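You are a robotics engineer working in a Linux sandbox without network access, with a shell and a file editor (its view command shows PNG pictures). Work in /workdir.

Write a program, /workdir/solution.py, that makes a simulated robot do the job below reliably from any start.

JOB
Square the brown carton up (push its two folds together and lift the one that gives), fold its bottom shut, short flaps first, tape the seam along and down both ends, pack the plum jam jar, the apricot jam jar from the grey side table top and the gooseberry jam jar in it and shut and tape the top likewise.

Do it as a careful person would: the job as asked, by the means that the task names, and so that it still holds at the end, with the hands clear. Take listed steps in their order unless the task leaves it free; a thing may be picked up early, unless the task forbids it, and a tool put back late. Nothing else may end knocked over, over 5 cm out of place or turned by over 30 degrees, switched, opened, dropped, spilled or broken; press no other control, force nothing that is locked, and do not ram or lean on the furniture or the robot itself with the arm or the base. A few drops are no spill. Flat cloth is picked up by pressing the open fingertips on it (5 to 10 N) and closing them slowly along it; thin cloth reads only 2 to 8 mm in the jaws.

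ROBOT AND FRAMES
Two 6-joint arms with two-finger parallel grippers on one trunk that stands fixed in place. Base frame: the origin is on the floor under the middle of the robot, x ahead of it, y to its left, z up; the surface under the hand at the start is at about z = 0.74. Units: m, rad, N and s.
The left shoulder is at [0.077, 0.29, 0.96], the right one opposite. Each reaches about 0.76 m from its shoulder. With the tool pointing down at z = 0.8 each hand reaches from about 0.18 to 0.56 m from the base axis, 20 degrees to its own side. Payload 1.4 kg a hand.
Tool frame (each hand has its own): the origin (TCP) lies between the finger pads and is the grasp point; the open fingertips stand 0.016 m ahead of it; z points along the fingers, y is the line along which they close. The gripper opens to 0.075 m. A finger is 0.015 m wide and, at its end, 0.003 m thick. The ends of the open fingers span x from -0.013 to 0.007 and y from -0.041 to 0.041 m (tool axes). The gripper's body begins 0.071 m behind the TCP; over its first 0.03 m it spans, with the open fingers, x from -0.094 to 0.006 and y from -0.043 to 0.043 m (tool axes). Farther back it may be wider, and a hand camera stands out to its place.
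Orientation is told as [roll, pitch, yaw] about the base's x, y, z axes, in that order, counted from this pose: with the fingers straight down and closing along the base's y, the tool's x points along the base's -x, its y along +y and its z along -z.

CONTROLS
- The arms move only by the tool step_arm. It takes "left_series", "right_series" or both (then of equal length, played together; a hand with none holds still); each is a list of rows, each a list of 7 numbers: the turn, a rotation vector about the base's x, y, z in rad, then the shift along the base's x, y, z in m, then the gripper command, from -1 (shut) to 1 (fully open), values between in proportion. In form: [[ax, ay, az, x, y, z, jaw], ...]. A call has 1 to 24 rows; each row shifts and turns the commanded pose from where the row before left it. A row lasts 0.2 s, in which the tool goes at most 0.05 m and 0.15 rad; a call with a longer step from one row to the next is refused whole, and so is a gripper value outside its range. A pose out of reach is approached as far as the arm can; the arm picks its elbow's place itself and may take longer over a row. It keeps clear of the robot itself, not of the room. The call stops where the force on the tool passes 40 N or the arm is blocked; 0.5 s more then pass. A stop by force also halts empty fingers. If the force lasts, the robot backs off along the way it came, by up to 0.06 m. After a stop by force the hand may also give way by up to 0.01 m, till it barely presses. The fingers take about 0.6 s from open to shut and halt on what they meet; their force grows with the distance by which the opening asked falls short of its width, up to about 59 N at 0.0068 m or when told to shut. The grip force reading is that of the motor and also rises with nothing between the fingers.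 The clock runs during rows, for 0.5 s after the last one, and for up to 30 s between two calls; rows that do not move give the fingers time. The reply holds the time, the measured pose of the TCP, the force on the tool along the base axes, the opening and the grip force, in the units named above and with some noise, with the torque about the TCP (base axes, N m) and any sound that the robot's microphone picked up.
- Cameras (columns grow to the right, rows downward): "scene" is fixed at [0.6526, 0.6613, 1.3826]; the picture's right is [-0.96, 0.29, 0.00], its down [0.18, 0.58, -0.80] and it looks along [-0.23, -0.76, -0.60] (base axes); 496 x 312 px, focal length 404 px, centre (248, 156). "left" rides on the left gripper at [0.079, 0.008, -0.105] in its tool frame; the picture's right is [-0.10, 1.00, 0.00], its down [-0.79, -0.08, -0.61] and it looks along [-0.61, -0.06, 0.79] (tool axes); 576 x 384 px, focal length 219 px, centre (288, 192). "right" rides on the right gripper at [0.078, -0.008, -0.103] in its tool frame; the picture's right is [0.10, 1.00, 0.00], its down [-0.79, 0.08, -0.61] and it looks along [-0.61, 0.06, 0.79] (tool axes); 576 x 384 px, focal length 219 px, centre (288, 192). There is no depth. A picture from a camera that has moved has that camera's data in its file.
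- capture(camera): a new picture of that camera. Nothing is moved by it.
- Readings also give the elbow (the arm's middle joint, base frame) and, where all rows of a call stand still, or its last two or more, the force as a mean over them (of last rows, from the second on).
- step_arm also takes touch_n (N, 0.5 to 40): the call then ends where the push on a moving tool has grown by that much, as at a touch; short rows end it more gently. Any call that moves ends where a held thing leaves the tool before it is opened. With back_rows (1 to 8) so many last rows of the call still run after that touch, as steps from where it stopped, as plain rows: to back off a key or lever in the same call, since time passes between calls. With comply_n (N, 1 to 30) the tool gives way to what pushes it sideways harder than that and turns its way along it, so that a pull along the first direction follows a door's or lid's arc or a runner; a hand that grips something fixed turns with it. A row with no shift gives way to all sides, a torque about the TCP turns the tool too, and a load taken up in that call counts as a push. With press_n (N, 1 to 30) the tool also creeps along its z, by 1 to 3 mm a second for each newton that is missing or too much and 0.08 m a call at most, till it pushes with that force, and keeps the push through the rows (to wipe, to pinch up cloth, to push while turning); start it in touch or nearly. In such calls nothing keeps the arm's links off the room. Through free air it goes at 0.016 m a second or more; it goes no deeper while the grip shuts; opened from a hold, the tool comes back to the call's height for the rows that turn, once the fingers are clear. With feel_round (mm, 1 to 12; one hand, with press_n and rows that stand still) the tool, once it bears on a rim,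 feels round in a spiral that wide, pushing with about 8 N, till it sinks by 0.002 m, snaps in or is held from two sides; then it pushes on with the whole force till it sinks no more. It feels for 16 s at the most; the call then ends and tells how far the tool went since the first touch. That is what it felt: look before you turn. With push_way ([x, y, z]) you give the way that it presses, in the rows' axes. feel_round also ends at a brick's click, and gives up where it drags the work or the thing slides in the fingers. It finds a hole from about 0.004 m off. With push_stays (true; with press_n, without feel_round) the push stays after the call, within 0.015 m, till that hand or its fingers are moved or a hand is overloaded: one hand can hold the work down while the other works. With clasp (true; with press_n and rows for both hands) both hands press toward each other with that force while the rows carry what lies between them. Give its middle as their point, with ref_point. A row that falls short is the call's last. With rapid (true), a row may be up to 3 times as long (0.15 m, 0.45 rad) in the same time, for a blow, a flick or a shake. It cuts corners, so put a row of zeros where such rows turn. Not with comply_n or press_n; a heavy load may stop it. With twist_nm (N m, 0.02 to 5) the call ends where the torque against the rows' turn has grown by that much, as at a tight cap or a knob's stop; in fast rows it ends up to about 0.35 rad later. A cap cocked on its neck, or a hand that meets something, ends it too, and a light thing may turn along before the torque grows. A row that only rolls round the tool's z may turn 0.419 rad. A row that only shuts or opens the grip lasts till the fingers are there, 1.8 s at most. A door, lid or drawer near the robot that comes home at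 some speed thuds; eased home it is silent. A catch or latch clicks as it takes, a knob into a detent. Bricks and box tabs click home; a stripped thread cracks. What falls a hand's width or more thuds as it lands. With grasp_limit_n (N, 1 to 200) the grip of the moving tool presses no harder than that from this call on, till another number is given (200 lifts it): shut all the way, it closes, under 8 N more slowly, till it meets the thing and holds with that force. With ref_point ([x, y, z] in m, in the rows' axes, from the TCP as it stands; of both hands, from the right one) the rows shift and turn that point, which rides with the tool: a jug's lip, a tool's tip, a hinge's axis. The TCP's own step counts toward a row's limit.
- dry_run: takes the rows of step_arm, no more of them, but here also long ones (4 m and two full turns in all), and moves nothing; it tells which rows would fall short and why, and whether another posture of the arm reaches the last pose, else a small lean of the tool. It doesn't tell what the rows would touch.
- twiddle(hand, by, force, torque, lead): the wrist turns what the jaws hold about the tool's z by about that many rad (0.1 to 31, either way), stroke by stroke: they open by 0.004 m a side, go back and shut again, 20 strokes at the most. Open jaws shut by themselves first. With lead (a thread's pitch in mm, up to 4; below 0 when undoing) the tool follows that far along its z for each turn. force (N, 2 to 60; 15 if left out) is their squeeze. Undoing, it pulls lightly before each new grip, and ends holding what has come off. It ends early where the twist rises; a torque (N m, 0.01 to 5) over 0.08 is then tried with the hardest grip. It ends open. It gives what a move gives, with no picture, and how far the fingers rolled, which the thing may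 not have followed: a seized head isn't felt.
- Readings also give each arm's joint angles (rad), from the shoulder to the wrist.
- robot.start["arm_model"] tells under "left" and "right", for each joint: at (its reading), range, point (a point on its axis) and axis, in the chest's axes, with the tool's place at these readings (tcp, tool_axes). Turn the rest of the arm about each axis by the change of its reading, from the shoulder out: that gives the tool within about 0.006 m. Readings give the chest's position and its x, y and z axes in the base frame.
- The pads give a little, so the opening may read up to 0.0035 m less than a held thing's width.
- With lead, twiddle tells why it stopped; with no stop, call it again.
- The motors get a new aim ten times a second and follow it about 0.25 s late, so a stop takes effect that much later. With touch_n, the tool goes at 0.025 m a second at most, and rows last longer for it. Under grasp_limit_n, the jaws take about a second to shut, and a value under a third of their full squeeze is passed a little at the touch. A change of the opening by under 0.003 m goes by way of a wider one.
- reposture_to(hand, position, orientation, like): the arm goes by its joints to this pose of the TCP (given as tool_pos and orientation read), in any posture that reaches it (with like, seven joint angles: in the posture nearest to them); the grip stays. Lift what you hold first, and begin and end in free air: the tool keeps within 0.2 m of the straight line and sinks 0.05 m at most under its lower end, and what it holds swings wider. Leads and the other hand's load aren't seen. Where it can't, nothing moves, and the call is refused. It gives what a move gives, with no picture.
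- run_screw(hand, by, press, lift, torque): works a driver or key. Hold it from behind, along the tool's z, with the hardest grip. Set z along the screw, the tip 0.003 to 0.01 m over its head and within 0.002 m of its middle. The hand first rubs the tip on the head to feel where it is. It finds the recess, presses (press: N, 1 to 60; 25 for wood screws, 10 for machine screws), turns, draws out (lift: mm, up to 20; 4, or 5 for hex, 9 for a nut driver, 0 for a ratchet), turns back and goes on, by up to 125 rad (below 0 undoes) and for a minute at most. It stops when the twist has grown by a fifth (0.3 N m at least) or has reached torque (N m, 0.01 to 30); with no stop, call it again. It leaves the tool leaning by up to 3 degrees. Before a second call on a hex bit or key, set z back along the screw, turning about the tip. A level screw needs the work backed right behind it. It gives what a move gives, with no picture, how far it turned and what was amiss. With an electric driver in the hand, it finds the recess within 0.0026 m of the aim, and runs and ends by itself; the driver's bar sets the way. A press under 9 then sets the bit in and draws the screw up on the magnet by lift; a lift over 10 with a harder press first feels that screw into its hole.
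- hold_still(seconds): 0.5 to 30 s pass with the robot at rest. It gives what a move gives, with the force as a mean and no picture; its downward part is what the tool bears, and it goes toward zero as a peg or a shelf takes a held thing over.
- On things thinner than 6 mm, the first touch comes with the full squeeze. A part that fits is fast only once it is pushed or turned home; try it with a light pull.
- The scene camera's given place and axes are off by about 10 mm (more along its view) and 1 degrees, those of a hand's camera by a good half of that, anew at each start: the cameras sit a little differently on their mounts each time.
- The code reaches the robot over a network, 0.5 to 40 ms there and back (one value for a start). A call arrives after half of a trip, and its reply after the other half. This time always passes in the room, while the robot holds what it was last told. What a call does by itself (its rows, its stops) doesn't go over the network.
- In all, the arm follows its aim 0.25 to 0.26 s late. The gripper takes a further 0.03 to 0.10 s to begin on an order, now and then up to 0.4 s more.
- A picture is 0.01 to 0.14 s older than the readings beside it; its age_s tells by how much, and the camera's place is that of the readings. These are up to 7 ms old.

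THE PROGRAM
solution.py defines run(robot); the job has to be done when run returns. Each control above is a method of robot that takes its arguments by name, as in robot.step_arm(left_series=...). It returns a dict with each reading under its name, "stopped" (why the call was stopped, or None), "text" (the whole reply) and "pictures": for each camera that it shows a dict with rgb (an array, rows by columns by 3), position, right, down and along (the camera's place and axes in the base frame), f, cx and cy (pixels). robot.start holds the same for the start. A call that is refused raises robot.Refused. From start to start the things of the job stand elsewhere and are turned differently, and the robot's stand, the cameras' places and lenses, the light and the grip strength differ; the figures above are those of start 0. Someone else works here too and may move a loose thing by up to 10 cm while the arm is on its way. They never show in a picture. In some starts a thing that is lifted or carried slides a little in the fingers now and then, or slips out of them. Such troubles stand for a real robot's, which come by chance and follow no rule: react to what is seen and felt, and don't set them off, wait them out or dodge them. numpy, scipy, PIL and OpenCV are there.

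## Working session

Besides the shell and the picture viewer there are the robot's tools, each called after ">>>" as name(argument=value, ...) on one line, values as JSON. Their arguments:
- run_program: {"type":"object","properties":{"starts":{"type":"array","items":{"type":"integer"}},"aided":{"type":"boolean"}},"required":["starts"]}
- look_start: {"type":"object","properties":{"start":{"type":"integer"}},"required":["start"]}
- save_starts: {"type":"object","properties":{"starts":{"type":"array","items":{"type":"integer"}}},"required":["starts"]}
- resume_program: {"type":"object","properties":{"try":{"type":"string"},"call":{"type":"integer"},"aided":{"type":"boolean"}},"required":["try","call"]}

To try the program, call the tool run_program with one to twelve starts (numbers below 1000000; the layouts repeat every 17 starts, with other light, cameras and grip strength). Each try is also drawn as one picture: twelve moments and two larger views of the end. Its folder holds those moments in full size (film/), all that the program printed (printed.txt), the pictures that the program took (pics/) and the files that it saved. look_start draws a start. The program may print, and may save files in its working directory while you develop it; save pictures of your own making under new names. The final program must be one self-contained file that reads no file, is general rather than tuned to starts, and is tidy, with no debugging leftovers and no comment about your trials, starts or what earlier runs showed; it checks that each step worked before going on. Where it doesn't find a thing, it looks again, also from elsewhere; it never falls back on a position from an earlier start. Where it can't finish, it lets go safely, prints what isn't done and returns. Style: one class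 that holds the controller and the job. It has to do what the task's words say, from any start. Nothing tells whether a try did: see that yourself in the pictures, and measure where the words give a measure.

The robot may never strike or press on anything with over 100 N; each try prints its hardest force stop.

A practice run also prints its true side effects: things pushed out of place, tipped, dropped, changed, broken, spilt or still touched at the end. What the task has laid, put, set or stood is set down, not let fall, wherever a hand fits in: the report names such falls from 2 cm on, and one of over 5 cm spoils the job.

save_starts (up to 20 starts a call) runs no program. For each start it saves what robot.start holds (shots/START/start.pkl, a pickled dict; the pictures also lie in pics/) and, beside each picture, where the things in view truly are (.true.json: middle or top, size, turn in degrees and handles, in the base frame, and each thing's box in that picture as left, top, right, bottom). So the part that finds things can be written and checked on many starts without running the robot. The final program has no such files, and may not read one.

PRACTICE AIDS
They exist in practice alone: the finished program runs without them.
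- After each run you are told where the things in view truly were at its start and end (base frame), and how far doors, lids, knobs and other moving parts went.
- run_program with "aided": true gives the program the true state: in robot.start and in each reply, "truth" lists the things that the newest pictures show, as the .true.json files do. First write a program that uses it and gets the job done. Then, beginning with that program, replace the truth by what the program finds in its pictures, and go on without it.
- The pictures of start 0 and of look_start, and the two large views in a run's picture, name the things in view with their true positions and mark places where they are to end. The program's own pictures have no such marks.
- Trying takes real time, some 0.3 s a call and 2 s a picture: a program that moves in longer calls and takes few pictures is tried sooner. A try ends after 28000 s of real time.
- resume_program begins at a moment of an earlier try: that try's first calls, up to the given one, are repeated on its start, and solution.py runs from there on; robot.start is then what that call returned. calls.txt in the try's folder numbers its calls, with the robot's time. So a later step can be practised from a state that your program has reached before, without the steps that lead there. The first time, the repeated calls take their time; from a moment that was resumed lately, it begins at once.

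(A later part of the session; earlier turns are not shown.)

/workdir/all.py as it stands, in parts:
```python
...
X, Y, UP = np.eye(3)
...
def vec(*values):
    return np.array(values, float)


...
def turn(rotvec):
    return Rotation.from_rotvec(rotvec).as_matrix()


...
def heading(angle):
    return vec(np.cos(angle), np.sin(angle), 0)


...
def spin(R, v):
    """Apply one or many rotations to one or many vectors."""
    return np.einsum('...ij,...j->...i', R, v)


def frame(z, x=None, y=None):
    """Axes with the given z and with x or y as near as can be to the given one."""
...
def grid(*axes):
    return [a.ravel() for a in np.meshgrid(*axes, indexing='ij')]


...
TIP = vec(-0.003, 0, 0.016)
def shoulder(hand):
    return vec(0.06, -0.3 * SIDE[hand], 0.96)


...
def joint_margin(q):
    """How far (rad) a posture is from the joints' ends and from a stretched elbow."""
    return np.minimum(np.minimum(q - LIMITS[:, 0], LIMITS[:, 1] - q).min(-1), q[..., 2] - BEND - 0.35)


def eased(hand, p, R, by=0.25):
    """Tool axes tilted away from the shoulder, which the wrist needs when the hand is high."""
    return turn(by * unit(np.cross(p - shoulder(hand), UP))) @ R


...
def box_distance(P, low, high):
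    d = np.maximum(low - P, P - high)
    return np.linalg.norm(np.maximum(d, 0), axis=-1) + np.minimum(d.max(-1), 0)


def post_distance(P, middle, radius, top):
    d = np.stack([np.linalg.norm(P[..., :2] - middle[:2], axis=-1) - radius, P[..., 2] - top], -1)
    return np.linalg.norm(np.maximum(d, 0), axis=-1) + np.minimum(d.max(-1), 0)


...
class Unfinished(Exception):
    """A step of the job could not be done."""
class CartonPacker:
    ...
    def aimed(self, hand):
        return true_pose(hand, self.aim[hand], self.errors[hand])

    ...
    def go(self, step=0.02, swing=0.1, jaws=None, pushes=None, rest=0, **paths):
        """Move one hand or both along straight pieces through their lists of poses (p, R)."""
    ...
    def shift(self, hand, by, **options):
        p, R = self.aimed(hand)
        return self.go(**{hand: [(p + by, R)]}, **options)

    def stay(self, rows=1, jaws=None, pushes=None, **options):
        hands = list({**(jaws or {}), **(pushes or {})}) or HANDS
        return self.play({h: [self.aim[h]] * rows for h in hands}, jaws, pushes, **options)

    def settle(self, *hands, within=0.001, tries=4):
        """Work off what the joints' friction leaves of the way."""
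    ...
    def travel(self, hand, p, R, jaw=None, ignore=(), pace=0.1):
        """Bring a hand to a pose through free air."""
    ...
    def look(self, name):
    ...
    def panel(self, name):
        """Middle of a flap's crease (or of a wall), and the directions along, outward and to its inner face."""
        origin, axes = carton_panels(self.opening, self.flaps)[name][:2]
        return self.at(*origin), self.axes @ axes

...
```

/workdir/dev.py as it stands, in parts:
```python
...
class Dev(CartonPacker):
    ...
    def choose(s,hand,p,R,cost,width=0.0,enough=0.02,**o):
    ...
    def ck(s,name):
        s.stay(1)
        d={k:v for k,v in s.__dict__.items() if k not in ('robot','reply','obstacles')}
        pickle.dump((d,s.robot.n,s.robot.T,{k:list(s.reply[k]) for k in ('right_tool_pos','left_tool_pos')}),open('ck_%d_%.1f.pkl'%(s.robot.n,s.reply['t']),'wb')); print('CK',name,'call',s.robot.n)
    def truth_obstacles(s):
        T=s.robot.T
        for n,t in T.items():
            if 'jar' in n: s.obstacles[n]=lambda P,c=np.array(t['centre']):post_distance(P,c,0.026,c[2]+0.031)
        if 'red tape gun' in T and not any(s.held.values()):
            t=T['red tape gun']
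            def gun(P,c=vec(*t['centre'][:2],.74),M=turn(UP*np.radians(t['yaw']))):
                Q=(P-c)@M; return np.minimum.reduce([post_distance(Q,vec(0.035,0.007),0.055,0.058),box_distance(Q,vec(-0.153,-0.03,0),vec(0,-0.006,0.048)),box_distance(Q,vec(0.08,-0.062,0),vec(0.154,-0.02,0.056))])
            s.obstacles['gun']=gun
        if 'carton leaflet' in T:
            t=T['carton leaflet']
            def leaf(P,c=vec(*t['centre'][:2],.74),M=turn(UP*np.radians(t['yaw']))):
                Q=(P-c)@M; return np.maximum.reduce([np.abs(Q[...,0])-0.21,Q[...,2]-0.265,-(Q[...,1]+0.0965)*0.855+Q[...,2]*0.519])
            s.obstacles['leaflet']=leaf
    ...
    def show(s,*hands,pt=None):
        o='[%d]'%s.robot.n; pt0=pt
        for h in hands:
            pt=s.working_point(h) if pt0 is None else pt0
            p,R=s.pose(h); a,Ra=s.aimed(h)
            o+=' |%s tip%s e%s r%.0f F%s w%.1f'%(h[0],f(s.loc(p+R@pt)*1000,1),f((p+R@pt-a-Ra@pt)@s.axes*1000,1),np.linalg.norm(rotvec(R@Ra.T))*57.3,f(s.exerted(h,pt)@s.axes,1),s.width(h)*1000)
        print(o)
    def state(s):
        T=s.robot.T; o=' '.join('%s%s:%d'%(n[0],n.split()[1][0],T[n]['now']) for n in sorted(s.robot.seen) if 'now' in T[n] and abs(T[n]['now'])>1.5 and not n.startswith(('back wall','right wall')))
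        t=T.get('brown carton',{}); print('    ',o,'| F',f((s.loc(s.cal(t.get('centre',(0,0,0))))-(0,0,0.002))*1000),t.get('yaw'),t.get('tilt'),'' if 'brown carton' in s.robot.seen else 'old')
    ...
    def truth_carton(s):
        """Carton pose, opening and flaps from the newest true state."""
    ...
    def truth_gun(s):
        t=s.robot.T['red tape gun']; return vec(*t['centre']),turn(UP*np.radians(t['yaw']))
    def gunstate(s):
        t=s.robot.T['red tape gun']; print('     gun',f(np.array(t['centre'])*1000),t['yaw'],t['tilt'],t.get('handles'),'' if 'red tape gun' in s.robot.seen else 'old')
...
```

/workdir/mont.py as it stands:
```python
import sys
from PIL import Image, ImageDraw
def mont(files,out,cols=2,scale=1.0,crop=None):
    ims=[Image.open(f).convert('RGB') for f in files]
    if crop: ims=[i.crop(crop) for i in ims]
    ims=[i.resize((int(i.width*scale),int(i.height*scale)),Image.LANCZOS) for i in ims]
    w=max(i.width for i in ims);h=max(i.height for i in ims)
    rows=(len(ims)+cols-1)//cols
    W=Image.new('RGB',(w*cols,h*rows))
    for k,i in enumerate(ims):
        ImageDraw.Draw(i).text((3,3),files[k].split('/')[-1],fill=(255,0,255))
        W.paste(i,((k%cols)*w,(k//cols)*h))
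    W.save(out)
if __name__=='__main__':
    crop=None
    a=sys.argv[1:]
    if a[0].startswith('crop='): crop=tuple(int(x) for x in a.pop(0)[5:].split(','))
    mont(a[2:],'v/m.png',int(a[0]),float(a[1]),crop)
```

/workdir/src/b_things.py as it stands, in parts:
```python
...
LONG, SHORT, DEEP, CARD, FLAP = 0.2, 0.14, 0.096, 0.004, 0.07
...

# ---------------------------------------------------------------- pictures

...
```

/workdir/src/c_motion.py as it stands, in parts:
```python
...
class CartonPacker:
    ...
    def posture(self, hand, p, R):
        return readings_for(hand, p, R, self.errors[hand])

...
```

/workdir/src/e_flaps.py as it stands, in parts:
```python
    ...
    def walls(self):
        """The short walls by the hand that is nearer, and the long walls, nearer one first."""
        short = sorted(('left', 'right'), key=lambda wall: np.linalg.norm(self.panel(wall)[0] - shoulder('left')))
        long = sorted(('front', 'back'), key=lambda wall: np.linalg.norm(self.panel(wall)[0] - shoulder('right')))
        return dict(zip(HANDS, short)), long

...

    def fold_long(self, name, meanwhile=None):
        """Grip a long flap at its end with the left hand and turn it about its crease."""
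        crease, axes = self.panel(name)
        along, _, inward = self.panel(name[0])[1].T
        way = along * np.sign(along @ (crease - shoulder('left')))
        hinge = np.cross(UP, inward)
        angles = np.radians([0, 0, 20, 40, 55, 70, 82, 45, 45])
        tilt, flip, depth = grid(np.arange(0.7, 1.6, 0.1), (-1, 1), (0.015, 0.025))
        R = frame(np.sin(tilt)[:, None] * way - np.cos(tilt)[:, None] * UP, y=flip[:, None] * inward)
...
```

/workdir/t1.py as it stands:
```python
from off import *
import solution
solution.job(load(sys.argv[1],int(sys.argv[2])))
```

View /workdir/v/m.png

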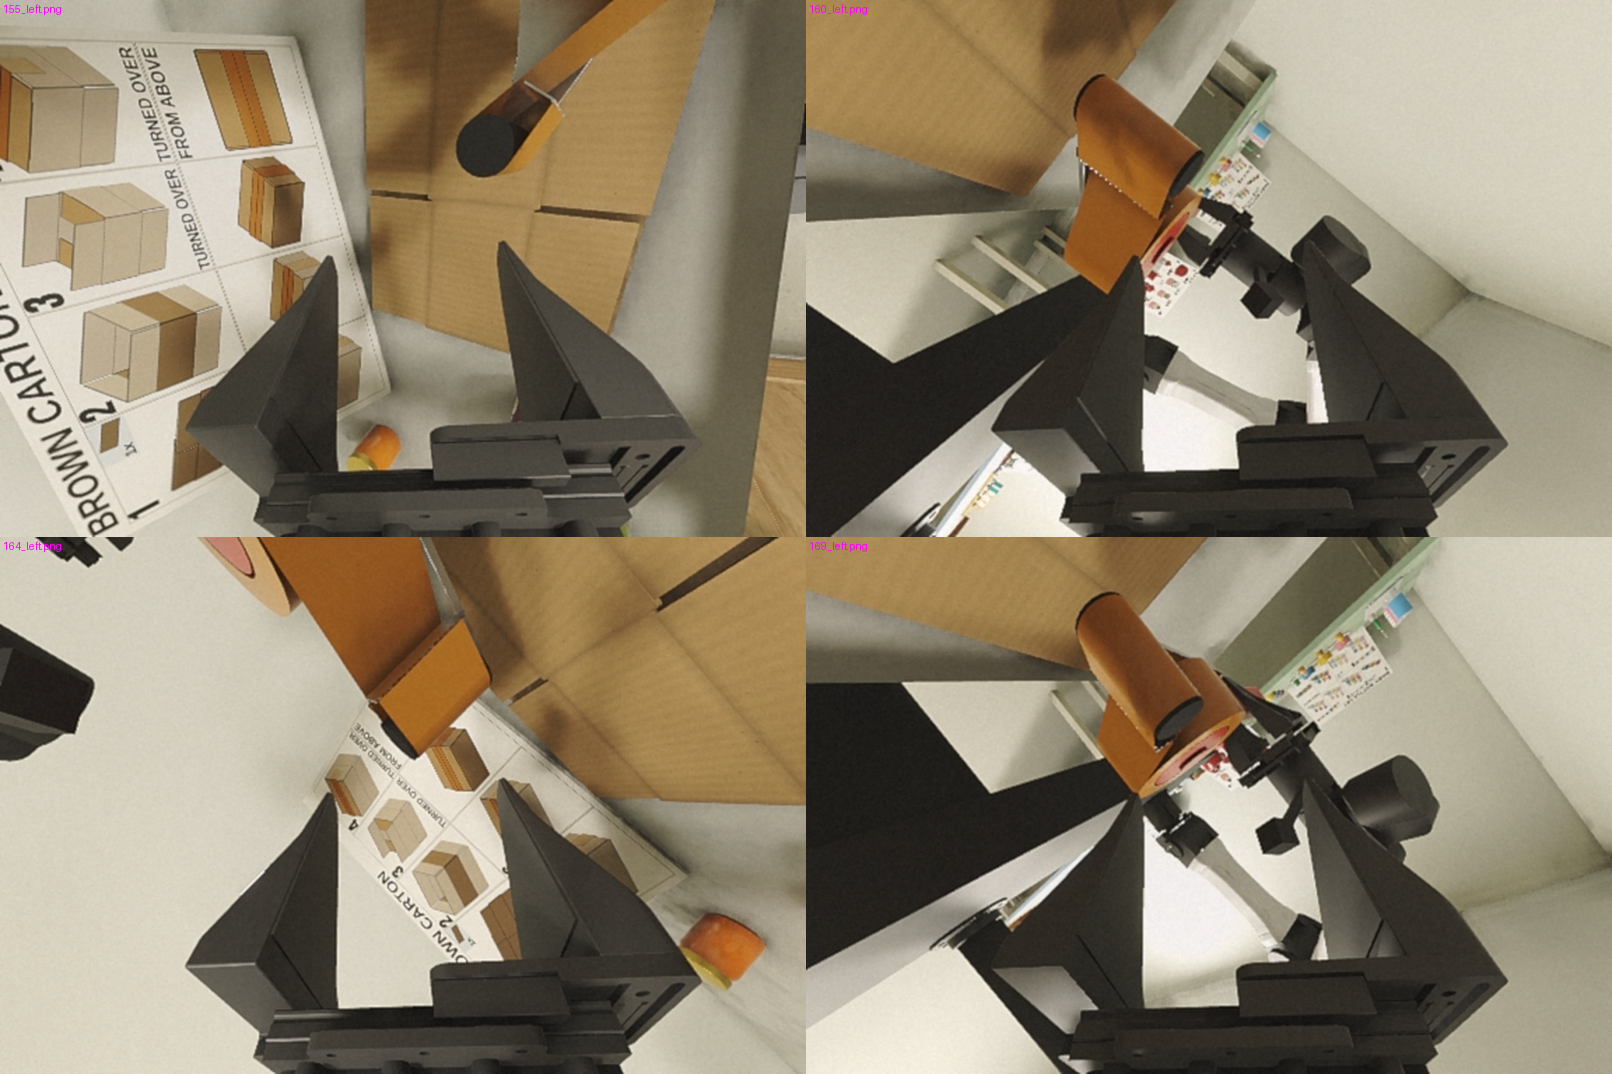

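```bash
cd /workdir; python3 - <<'EOF'
import re
s=open('src/e_flaps.py').read()
i=s.index('    def fold_long(')
s=s[:i]+'''    def fold_long(self, name):
        """Grip a long flap at its end with the left hand and turn it about its crease."""
        crease, axes = self.panel(name)
        along, _, inward = self.panel(name[0])[1].T
        way = along * np.sign(along @ (crease - shoulder('left')))
        hinge = np.cross(UP, inward)
        angles = np.radians([0, 0, 20, 40, 60, 75, 90, 50, 50])
        tilt, flip, depth = grid(np.arange(0.7, 1.6, 0.1), (-1, 1), (0.015, 0.025))
        R = frame(np.sin(tilt)[:, None] * way - np.cos(tilt)[:, None] * UP, y=flip[:, None] * inward)
        M = turn(angles[:, None] * hinge)
        lead = 0.05 * UP + (depth[:, None] - LONG / 2) * way
        p = crease + spin(M, lead[:, None] - np.r_[0.05, [0] * 7, 0.05][:, None] * R[:, None, :, 2])
        R = M @ R[:, None]
        i = self.choose('left', p, R, np.abs(tilt - 1.3) + 10 * np.abs(depth - 0.025), 0.02, 0.01, ignore=['carton'])
        if i is None:
            raise Unfinished('a long flap is out of reach')
        path = list(zip(p[i], R[i])); print('long',tilt[i],flip[i],depth[i])
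        self.travel('left', *path[0], jaw=-0.2)
        self.go(left=path[1:2], step=0.008)
        self.stay(5, jaws={'left': -1.0}); self.show('left'); self.look('left'); self.state()
        self.stay(2, pushes={'left': -4 * UP})
        self.go(left=path[2:5], swing=0.06); self.show('left'); self.look('left'); self.state()
        self.go(left=path[5:7], swing=0.06, rest=5); self.show('left'); self.look('left'); self.state()
        self.go(left=path[7:8], swing=0.08, pushes={'left': np.zeros(3)})
        self.stay(4, jaws={'left': -0.2})
        self.go(left=path[8:], step=0.01); self.look('left'); self.state()
        self.flaps[name] = angles[-1]

    def seam(self):
        """Middle of the upper face, and the direction along it from the right hand's end to the left hand's."""
        along = self.axes[:, 0]
        return self.middle() + (DEEP + CARD) / 2 * UP, along * np.sign(along @ (shoulder('left') - self.middle()))

    def press_seam(self, end, at=0.07, force=12):
        """Bring both long flaps down under the two fingertips of the left hand, and keep them there."""
        top, way = self.seam()
        angles = np.radians([50, 50, 65, 78, 90])
        tilt, flip = grid(np.arange(0.3, 1.0, 0.1), (-1, 1))
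        R = frame(-np.sin(tilt)[:, None] * way - np.cos(tilt)[:, None] * UP, y=flip[:, None] * np.cross(UP, way))
        widths = SHORT + CARD - 2 * (0.058 * np.sin(angles) - CARD / 2 * np.cos(angles))
        heights = 0.058 * np.cos(angles) + np.r_[0.03, 0, 0, 0, 0]
        p = top + at * way + heights[:, None] * UP + (0.01 * np.sin(tilt)[:, None] * UP - R @ TIP)[:, None]
        i = self.choose('left', p, R[:, None], np.abs(tilt - 0.6), 0.05, 0.01, ignore=['carton'])
        if i is None:
            raise Unfinished('the seam is out of reach')
        print('press',tilt[i],flip[i])
        self.travel('left', p[i, 0], R[i], jaw=widths[0] / 0.0375 - 1)
        for k in range(1, len(angles)):
            self.go(left=[(p[i, k], R[i])], step=0.005, jaws={'left': widths[k] / 0.0375 - 1}, pushes={'left': -force * min(1, k / 3) * UP}); self.show('left'); self.look('left'); self.state()
        self.flaps.update({(wall, end): np.pi / 2 for wall in ('front', 'back')})
'''
open('src/e_flaps.py','w').write(s)
b=open('src/b_things.py').read()
b=b.replace('''# ---------------------------------------------------------------- pictures''','''# ---------------------------------------------------------------- the tape gun

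# The gun's axes: x from the handle to the nose, y toward the roll, z up as it lies.
ROLL, ROLLER, ROLLER_RADIUS = vec(0.035, 0.007, 0), vec(0.142, -0.05, 0), 0.012
GUN_BALLS = np.array([(*(ROLL + 0.028 * heading(a)), 0.031) for a in np.arange(6) * np.pi / 3]
                     + [(*(ROLLER + z * UP), 0.014) for z in (-0.016, 0.016)] + [(0.11, -0.04, 0, 0.026)]
                     + [(x, -0.018, 0, 0.019) for x in (-0.138, -0.11, -0.08, -0.05)])


def gun_grip(sense):
    """The grasp point in the gun's axes, and those axes in the tool's, with the nose toward the tool's x or against it."""
    return vec(-0.042 if sense > 0 else -0.065, -0.018, -0.006), np.diag([sense, -sense, -1.0])


def gun_distance(Q):
    return np.minimum.reduce([post_distance(Q, ROLL, 0.055, 0.029), box_distance(Q, vec(-0.153, -0.03, -0.03), vec(0, -0.006, 0.019)),
                              box_distance(Q, vec(0.08, -0.062, -0.03), vec(0.154, -0.02, 0.027))])


# ---------------------------------------------------------------- pictures''')
open('src/b_things.py','w').write(b)
EOF
cat > src/f_tape.py <<'EOF'

    # ------------------------------------------------------------ the tape gun

    def note_gun(self, middle, axes):
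        self.gun = middle, axes
        self.obstacles['gun'] = lambda P: gun_distance((P - middle) @ axes)

    def take_gun(self, sense):
        """Grip the lying gun by its handle and lift it."""
        middle, axes = self.gun
        grip, A = gun_grip(sense)
        p, R = middle + axes @ grip, axes @ A.T
        self.travel('right', p + 0.07 * UP, R, jaw=0.5)
        self.go(right=[(p, R)], step=0.012)
        self.settle('right')
        self.stay(6, jaws={'right': -1.0})
        del self.obstacles['gun']
        self.held['right'] = {'weight': 4.0, 'middle': A @ (vec(0.03, -0.005, 0) - grip), 'point': A @ (ROLLER - grip),
                              'balls': np.column_stack([(GUN_BALLS[:, :3] - grip) @ A.T, GUN_BALLS[:, 3]]), 'grip': grip, 'axes': A}
        self.shift('right', 0.06 * UP, step=0.008)

    def lay_gun(self, middle, axes):
        held = self.held['right']
        p, R = middle + axes @ held['grip'], axes @ held['axes'].T
        self.travel('right', p + 0.05 * UP, R, pace=0.07)
        self.go(right=[(p + 0.001 * UP, R)], step=0.006)
        self.held['right'] = None
        self.stay(2, jaws={'right': -1.0})
        self.stay(4, jaws={'right': 0.5})
        self.shift('right', 0.07 * UP)
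        self.note_gun(middle, axes)

    def gun_pose(self, roller, way, lean):
        """Tool pose with the roller at a place and the gun's handle raised by lean from the way it is drawn."""
        held = self.held['right']
        R = frame(np.cross(UP, way), x=-np.cos(lean) * way - np.sin(lean) * UP) @ held['axes'].T
        return roller - R @ held['point'], R
EOF
python3 - <<'EOF'
d=open('/workdir/dev.py').read()
i=d.index("        if 'red tape gun' in T and"); j=d.index("        if 'carton leaflet' in T:")
d=d[:i]+"        if 'red tape gun' in T and not any(s.held.values()): s.note_gun(*s.truth_gun())\n"+d[j:]
d=d.replace("return vec(*t['centre']),turn(UP*np.radians(t['yaw']))","g=getattr(s,'gauge',(np.eye(3),0)); return g[0]@vec(*t['centre'])+g[1],g[0]@turn(UP*np.radians(t['yaw']))")
open('/workdir/dev.py','w').write(d)
EOF
cat > solution.py <<'EOF'
import sys; sys.path.insert(0,'/workdir')
from dev import *
def job(s):
    s.truth_obstacles(); short,long=s.walls()
    p,R=s.aimed('right'); s.go(right=[(p+0.04*UP,eased('right',p,R))])
    s.take_gun(-1); s.lay_gun(vec(0.40,-0.35,0.769),turn(-np.pi/2*UP)); s.look('right'); s.gunstate()
    for wall in long: s.fold_long((wall,'bottom')); s.look('scene'); s.truth_carton()
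    s.take_gun(1); s.ck('long')
    s.press_seam('bottom'); s.look('scene'); s.truth_carton()
    top,way=s.seam()
    s.travel('right',*s.gun_pose(top-0.14*way-0.05*UP,way,1.68)); s.settle('right'); s.look('scene'); s.look('right'); s.look('left'); s.gunstate(); s.ck('ready')
def run(robot): job(Dev(robot))
EOF
python3 t1.py 042 206
```

```text
long 0.8999999999999999 1 0.025
long 0.7 -1 0.025
press 0.6000000000000001 -1
```

```bash
cd /workdir; python3 - <<'EOF'
s=open('src/e_flaps.py').read()
s=s.replace("angles = np.radians([0, 0, 20, 40, 60, 75, 90, 50, 50])","angles = np.radians([0, 0, 20, 40, 60, 72, 84, 48, 48])")
s=s.replace("""        i = self.choose('left', p, R, np.abs(tilt - 1.3) + 10 * np.abs(depth - 0.025), 0.02, 0.01, ignore=['carton'])
""","""        before, self.flaps[name] = self.flaps.get(name, 0.0), angles[:6, None]
        beyond = 9 * (joint_margin(self.posture('left', p, R)).min(1) < 0.03)
        i = self.choose('left', p[:, :6], R[:, :6], 0.5 * np.abs(tilt - 1.3) + 10 * np.abs(depth - 0.025) + beyond, 0.008, 0.002)
        self.flaps[name] = before
""")
s=s.replace("tilt, flip, depth = grid(np.arange(0.7, 1.6, 0.1), (-1, 1), (0.015, 0.025))","tilt, flip, depth = grid(np.arange(0.7, 1.6, 0.1), (-1, 1), (0.018, 0.025))")
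open('src/e_flaps.py','w').write(s)
EOF
grep -n "def carton_distance" -A4 src/c_motion.py; python3 t1.py 042 206
```

```text
162:    def carton_distance(self, P):
163-        Q = (P - self.origin) @ self.axes
164-        return np.minimum.reduce([box_distance((Q - origin) @ axes, low, high)
165-                                  for origin, axes, low, high in carton_panels(self.opening, self.flaps).values()])
166-Traceback (most recent call last):
  File "/workdir/t1.py", line 3, in <module>
    solution.job(load(sys.argv[1],int(sys.argv[2])))
    ~~~~~~~~~~~~^^^^^^^^^^^^^^^^^^^^^^^^^^^^^^^^^^^^
  File "/workdir/solution.py", line 7, in job
    for wall in long: s.fold_long((wall,'bottom')); s.look('scene'); s.truth_carton()
                      ~~~~~~~~~~~^^^^^^^^^^^^^^^^^
  File "/workdir/all.py", line 908, in fold_long
    i = self.choose('left', p[:, :6], R[:, :6], 0.5 * np.abs(tilt - 1.3) + 10 * np.abs(depth - 0.025) + beyond, 0.008, 0.002)
  File "/workdir/dev.py", line 34, in choose
    i=super().choose(hand,p,R,cost,width,enough,**o)
  File "/workdir/all.py", line 584, in choose
    room = self.room(hand, q[batch], width=width, **options).min(1)
           ~~~~~~~~~^^^^^^^^^^^^^^^^^^^^^^^^^^^^^^^^^^^^^^^^
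  File "/workdir/all.py", line 520, in room
    return np.minimum.reduce(list(self.gaps(hand, q, **options).values()))
                                  ~~~~~~~~~^^^^^^^^^^^^^^^^^^^^
  File "/workdir/all.py", line 511, in gaps
    room['carton'] = self.carton_distance(P)
                     ~~~~~~~~~~~~~~~~~~~~^^^
  File "/workdir/all.py", line 498, in carton_distance
    return np.minimum.reduce([box_distance((Q - origin) @ axes, low, high)
                                           ~~~~~~~~~~~~~^~~~~~
ValueError: operands could not be broadcast together with remapped shapes [original->remapped]: (16,6,37,3)->(16,6,newaxis,newaxis) (6,1,3,3)->(6,1,newaxis,newaxis)  and requested shape (37,3)
```

```bash
cd /workdir; sed -i 's/angles\[:6, None\]/angles[:6]/' src/e_flaps.py; python3 t1.py 042 206
```

```text
  no choice left feasible per column [18 18 18 18 18 18] all 16 of 36
   best room {'carton': '(11,-5,-5,-5,-5,-5)'}Traceback (most recent call last):
  File "/workdir/t1.py", line 3, in <module>
    solution.job(load(sys.argv[1],int(sys.argv[2])))
    ~~~~~~~~~~~~^^^^^^^^^^^^^^^^^^^^^^^^^^^^^^^^^^^^
  File "/workdir/solution.py", line 7, in job
    for wall in long: s.fold_long((wall,'bottom')); s.look('scene'); s.truth_carton()
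                      ~~~~~~~~~~~^^^^^^^^^^^^^^^^^
  File "/workdir/all.py", line 911, in fold_long
    raise Unfinished('a long flap is out of reach')
dev.Unfinished: a long flap is out of reach
```

```bash
cd /workdir; sed -i 's/+ beyond, 0.008, 0.002)/+ beyond, 0.008, 0.002, tips=False)/' src/e_flaps.py; python3 t1.py 042 206
```

```text
long 1.1999999999999997 1 0.025
long 1.1999999999999997 -1 0.018Traceback (most recent call last):
  File "/workdir/t1.py", line 3, in <module>
    solution.job(load(sys.argv[1],int(sys.argv[2])))
    ~~~~~~~~~~~~^^^^^^^^^^^^^^^^^^^^^^^^^^^^^^^^^^^^
  File "/workdir/solution.py", line 7, in job
    for wall in long: s.fold_long((wall,'bottom')); s.look('scene'); s.truth_carton()
                      ~~~~~~~~~~~^^^^^^^^^^^^^^^^^
  File "/workdir/all.py", line 918, in fold_long
    self.go(left=path[5:7], swing=0.06, rest=5); self.show('left'); self.look('left'); self.state()
    ~~~~~~~^^^^^^^^^^^^^^^^^^^^^^^^^^^^^^^^^^^^
  File "/workdir/all.py", line 454, in go
    raise Unfinished(f'the {h} arm does not reach that far')
dev.Unfinished: the left arm does not reach that far
```

```bash
cd /workdir; sed -i "s/s.lay_gun(vec(0.40,-0.35,0.769),turn(-np.pi\/2\*UP)); s.look('right'); s.gunstate()/s.lay_gun(vec(0.37,-0.42,0.769),turn(-np.pi\/2*UP)); s.look('right'); s.gunstate()\n    s.carry_carton((long[0],'bottom'),vec(0.47,-0.1),np.radians(128)); s.park('right'); s.look('scene'); s.truth_carton(); s.truth_obstacles(); s.ck('moved')/" solution.py; python3 t1.py 042 206
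```

```text
carry -2.220446049250313e-16 0.0 -1 0.0 0.0031048624767358035
long 1.2999999999999998 1 0.025
long 1.1999999999999997 -1 0.018Traceback (most recent call last):
  File "/workdir/t1.py", line 3, in <module>
    solution.job(load(sys.argv[1],int(sys.argv[2])))
    ~~~~~~~~~~~~^^^^^^^^^^^^^^^^^^^^^^^^^^^^^^^^^^^^
  File "/workdir/solution.py", line 9, in job
    s.take_gun(1); s.ck('long')
    ~~~~~~~~~~^^^
  File "/workdir/all.py", line 959, in take_gun
    self.go(right=[(p, R)], step=0.012)
    ~~~~~~~^^^^^^^^^^^^^^^^^^^^^^^^^^^^
  File "/workdir/all.py", line 454, in go
    raise Unfinished(f'the {h} arm does not reach that far')
dev.Unfinished: the right arm does not reach that far
```

```bash
cd /workdir; python3 - <<'EOF'
d=open('/workdir/dev.py').read()
d=d.replace("        if 'red tape gun' in T and not any(s.held.values()): s.note_gun(*s.truth_gun())\n","        if not any(s.held.values()):\n            if 'red tape gun' in s.robot.seen or ('red tape gun' in T and not hasattr(s,'gun')): s.note_gun(*s.truth_gun())\n            elif hasattr(s,'gun'): s.note_gun(*s.gun)\n")
open('/workdir/dev.py','w').write(d)
EOF
python3 t1.py 042 206
```

```text
carry -2.220446049250313e-16 0.0 -1 0.0 0.0031048624767358035
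long 1.2999999999999998 1 0.025
long 1.1999999999999997 -1 0.018
press 0.6000000000000001 -1
```

>>> resume_program(try="042_start2", call=206, aided=true)

```text
start 2: the program ran to its end; ended at 529 s after 97 calls; force stops 0; side effects: jam tape gun on the floor; jam carton back is still touched; jam carton back bottom is still touched; picture: runs/043_start2/film.png
truly, at the start (base frame, m): plum jam jar middle [0.383, 0.275, 0.771], turned 109.0 degrees; brown carton inside top [0.395, 0.121, 0.813], turned -103.0 degrees; apricot jam jar middle [0.593, 0.385, 0.771], turned 123.0 degrees; gooseberry jam jar middle [0.34, 0.402, 0.771], turned 23.0 degrees; brown carton back bottom flap middle [0.323, -0.006, 0.751], turned to 0.0 degrees (shut 90.0, open 0.0); brown carton right bottom flap middle [0.32, -0.036, 0.744], turned to -0.0 degrees (shut 90.0, open 0.0); brown carton back wall middle [0.404, -0.025, 0.751], turned to 178.0 degrees (shut 90.0, open 0.0); brown carton right wall middle [0.398, -0.055, 0.744], turned to 2.0 degrees (shut 90.0, open 0.0); brown carton front bottom flap middle [0.355, 0.13, 0.742], turned to 0.0 degrees (shut 90.0, open 0.0); brown carton left bottom flap middle [0.365, 0.158, 0.748], turned to 0.0 degrees (shut 90.0, open 0.0); brown carton back top flap middle [0.486, -0.044, 0.751], turned to 0.0 degrees (shut 90.0, open 0.0); brown carton right top flap middle [0.475, -0.073, 0.744], turned to -0.0 degrees (shut 90.0, open 0.0); brown carton left wall middle [0.443, 0.14, 0.748], turned to 2.0 degrees (shut 90.0, open 0.0); brown carton front top flap middle [0.518, 0.092, 0.742], turned to 0.0 degrees (shut 90.0, open 0.0); brown carton left top flap middle [0.521, 0.122, 0.748], turned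 to 0.0 degrees (shut 90.0, open 0.0); red tape gun middle [0.439, -0.239, 0.769], turned 8.0 degrees
truly, at the end (base frame, m): brown carton middle [0.473, -0.135, 0.742], turned -42.0 degrees; plum jam jar middle [0.389, 0.307, 0.771], turned 109.0 degrees; gooseberry jam jar middle [0.34, 0.402, 0.771], turned 23.0 degrees; brown carton left bottom flap middle [0.397, -0.126, 0.812], turned to 90.9 degrees (shut 90.0, open 0.0); brown carton left wall middle [0.4, -0.069, 0.814], turned to 87.2 degrees (shut 90.0, open 0.0); brown carton back wall middle [0.477, -0.14, 0.885], turned to 92.8 degrees (shut 90.0, open 0.0); brown carton back bottom flap middle [0.424, -0.199, 0.869], turned to 27.0 degrees (shut 90.0, open 0.0); brown carton left top flap middle [0.454, -0.011, 0.814], turned to 1.3 degrees (shut 90.0, open 0.0); brown carton back top flap middle [0.534, -0.078, 0.884], turned to 1.4 degrees (shut 90.0, open 0.0); brown carton front bottom flap middle [0.422, -0.191, 0.765], turned to 40.5 degrees (shut 90.0, open 0.0); brown carton right wall middle [0.551, -0.206, 0.814], turned to 87.2 degrees (shut 90.0, open 0.0); brown carton right top flap middle [0.604, -0.146, 0.813], turned to 0.6 degrees (shut 90.0, open 0.0); light switch rocker middle [0.834, -0.05, 1.193], turned to 7.0 degrees (shut -7.0, open 7.0); carton leaflet middle [0.691, 0.105, 0.873], turned -83.0 degrees
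truly, parts that move: brown carton back bottom flap turns from 90 (shut) to 0 (open) degrees: 0 at the start, -5.5 to 50.7 on the way, 27 at the end; brown carton right bottom flap turns from 90 (shut) to 0 (open) degrees: -0 at the start, -0 to 154.2 on the way, 86.8 at the end; brown carton back wall turns from 90 (shut) to 0 (open) degrees: 178 at the start, 87.4 to 178 on the way, 92.8 at the end; brown carton right wall turns from 90 (shut) to 0 (open) degrees: 2 at the start, 2 to 92.6 on the way, 87.2 at the end; brown carton front bottom flap turns from 90 (shut) to 0 (open) degrees: 0 at the start, -1.9 to 78 on the way, 40.5 at the end; brown carton left bottom flap turns from 90 (shut) to 0 (open) degrees: 0 at the start, 0 to 153.6 on the way, 90.9 at the end; brown carton back top flap turns from 90 (shut) to 0 (open) degrees: 0 at the start, 0 to 1.5 on the way, 1.4 at the end; brown carton right top flap turns from 90 (shut) to 0 (open) degrees: -0 at the start, -0 to 0.6 on the way, 0.6 at the end
   [217] heard: thud, thud
     gun (386,-415,769) -89.0 0 [[0.367, -0.322, 0.769]] old
carry -2.220446049250313e-16 0.0 -1 0.0 0.0031048624767358035
     truth 6 res 1.0 moved (-2,-1,1) (0.1,-0.2,0.6) open 87.2 rb:86 bb:-5 lb:93
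CK moved call 231
long 1.2999999999999998 1 0.018
[235] |l tip(65.2,-94.7,0.1) e(-0.6,1.9,-2.1) r1 F(2.8,-1.6,-0.1) w2.6
     bb:-5 lb:93 lw:87 | F (0,0,-3) -50.0 89 
[239] |l tip(64.5,-72.4,41.2) e(-1.4,-0.3,-3.0) r1 F(1.4,3.5,0.9) w2.6
     bb:-5 fb:59 lb:93 lw:87 | F (0,0,-2) -50.0 90 
[242] |l tip(63.7,-63.7,51.9) e(-2.1,-10.9,1.6) r4 F(0.2,4.4,0.0) w2.7
     bb:-5 fb:78 lb:93 lw:87 | F (-4,-8,6) -49.0 92 
     bb:-5 fb:41 lb:93 lw:87 rb:88 | F (-1,0,2) -50.0 90 
     truth 9 res 0.9 moved (3,0,0) (-0.2,0.0,0.1) open 87.2 fb:41 rb:88 bb:-5 lb:93
long 1.1999999999999997 -1 0.018
[253] |l tip(58.3,-94.5,145.3) e(-0.7,0.5,-0.6) r0 F(1.1,-0.8,-0.1) w2.6
     fb:41 lb:93 lw:87 ls:7 rb:88 | F (1,0,-1) -50.0 90 
[257] |l tip(51.2,-90.0,96.0) e(-7.9,-18.4,-9.3) r6 F(1.4,3.9,1.2) w2.9
     bb:49 fb:41 lb:93 lw:87 rb:88 | F (-9,-4,-13) -53.0 84 
[260] |l tip(46.0,-102.4,79.2) e(-13.1,-49.3,-20.1) r12 F(-0.2,8.4,2.8) w2.6
     bb:50 fb:42 lb:93 lw:87 rb:88 | F (-33,4,13) -54.0 60 
     bb:25 fb:40 lb:91 lw:88 | F (-35,117,-26) -57.0 0 
     truth 11 res 1.3 moved (3,-42,-119) (51.5,-73.6,-6.0) open 88.1 fb:40 rb:88 bb:25 lb:91
CK long call 277
press 0.6000000000000001 -1
[279] |l tip(79.4,-2.0,153.9) e(11.5,-1.8,-12.9) r4 F(-1.9,0.2,-3.9) w57.6
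     bb:27 fb:40 lb:90 lw:87 | F (19,61,0) -42.0 0 old
[282] |l tip(80.0,5.9,151.4) e(12.1,6.0,-2.6) r3 F(-3.1,-1.1,-10.2) w40.6
     bb:27 fb:40 lb:90 lw:87 | F (19,61,0) -42.0 0 old
[285] |l tip(79.4,5.6,149.8) e(11.6,5.7,8.2) r3 F(-5.7,-0.9,-18.4) w31.9
     bb:27 fb:40 lb:90 lw:87 | F (19,61,0) -42.0 0 old
[288] |l tip(78.0,4.7,149.3) e(10.2,4.8,19.7) r2 F(-8.0,-0.5,-21.8) w28.7
     bb:27 fb:40 lb:90 lw:87 | F (19,61,0) -42.0 0 old
     truth 9 res 1.0 moved (44,46,0) (0.0,-0.1,15.1) open 87.2 fb:40 rb:88 bb:27 lb:90
     gun (386,-415,769) -89.0 0 [[0.367, -0.322, 0.769]] old
CK ready call 303
```

View /workdir/runs/043_start2/film.png

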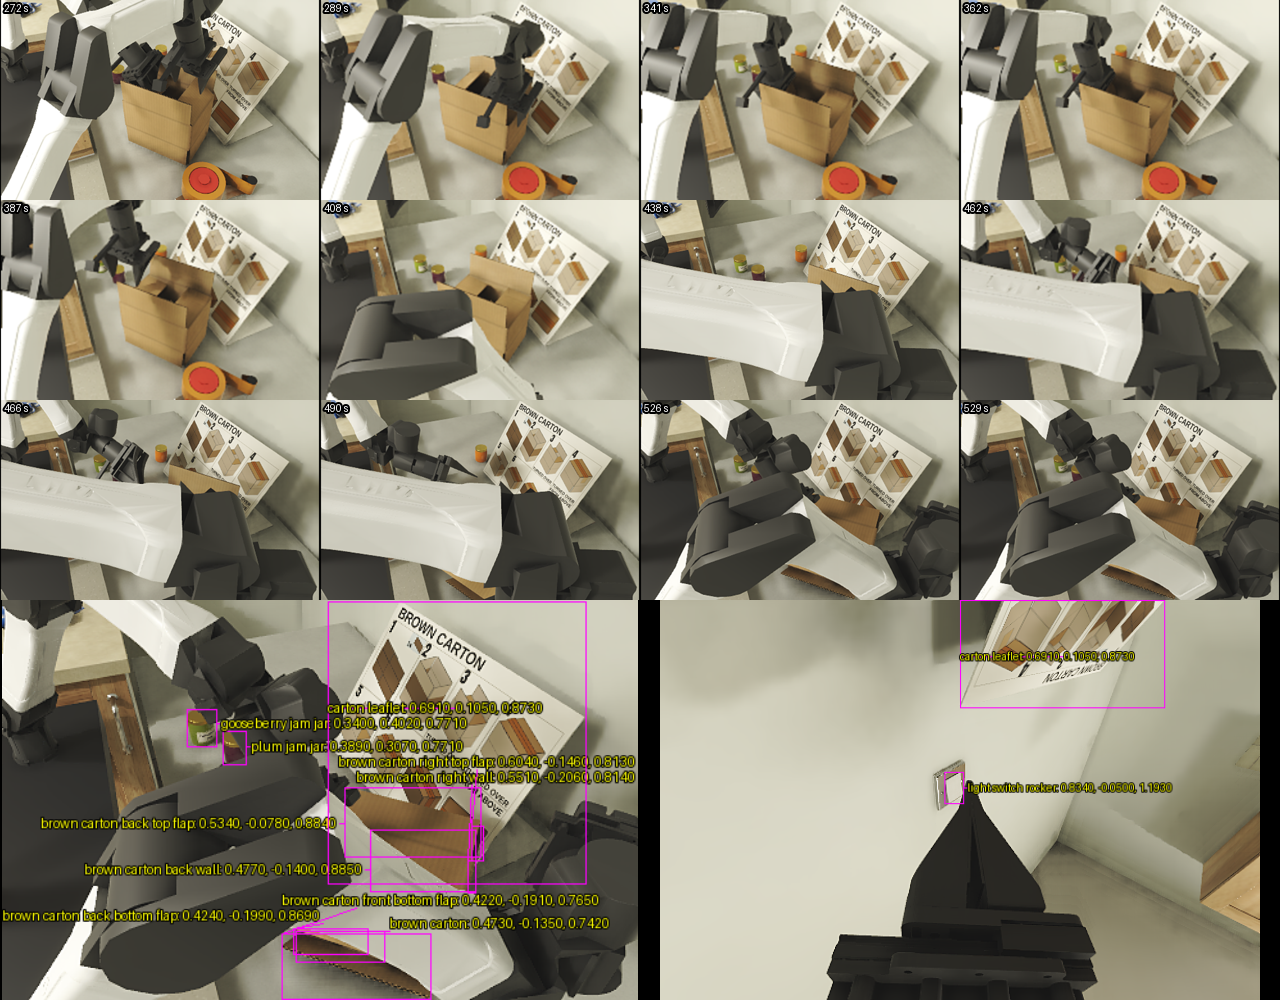

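```bash
cd /workdir; ls runs/043_start2/pics | grep png | tr '\n' ' '; cd runs/043_start2/pics; P=$(ls *left.png | sed -n '3p;5,7p'); R=$(ls *right.png | head -1); S=$(ls *scene.png | head -1); cd /workdir; python3 mont.py 3 0.9 $(for x in $P $R $S; do echo runs/043_start2/pics/$x; done)
```

```text
263_right.png 274_scene.png 281_left.png 285_left.png 288_left.png 294_left.png 295_scene.png 300_left.png 304_left.png 307_left.png 312_left.png 313_scene.png 326_left.png 329_left.png 332_left.png 335_left.png 336_scene.png 343_scene.png 345_right.png 347_left.png 
```

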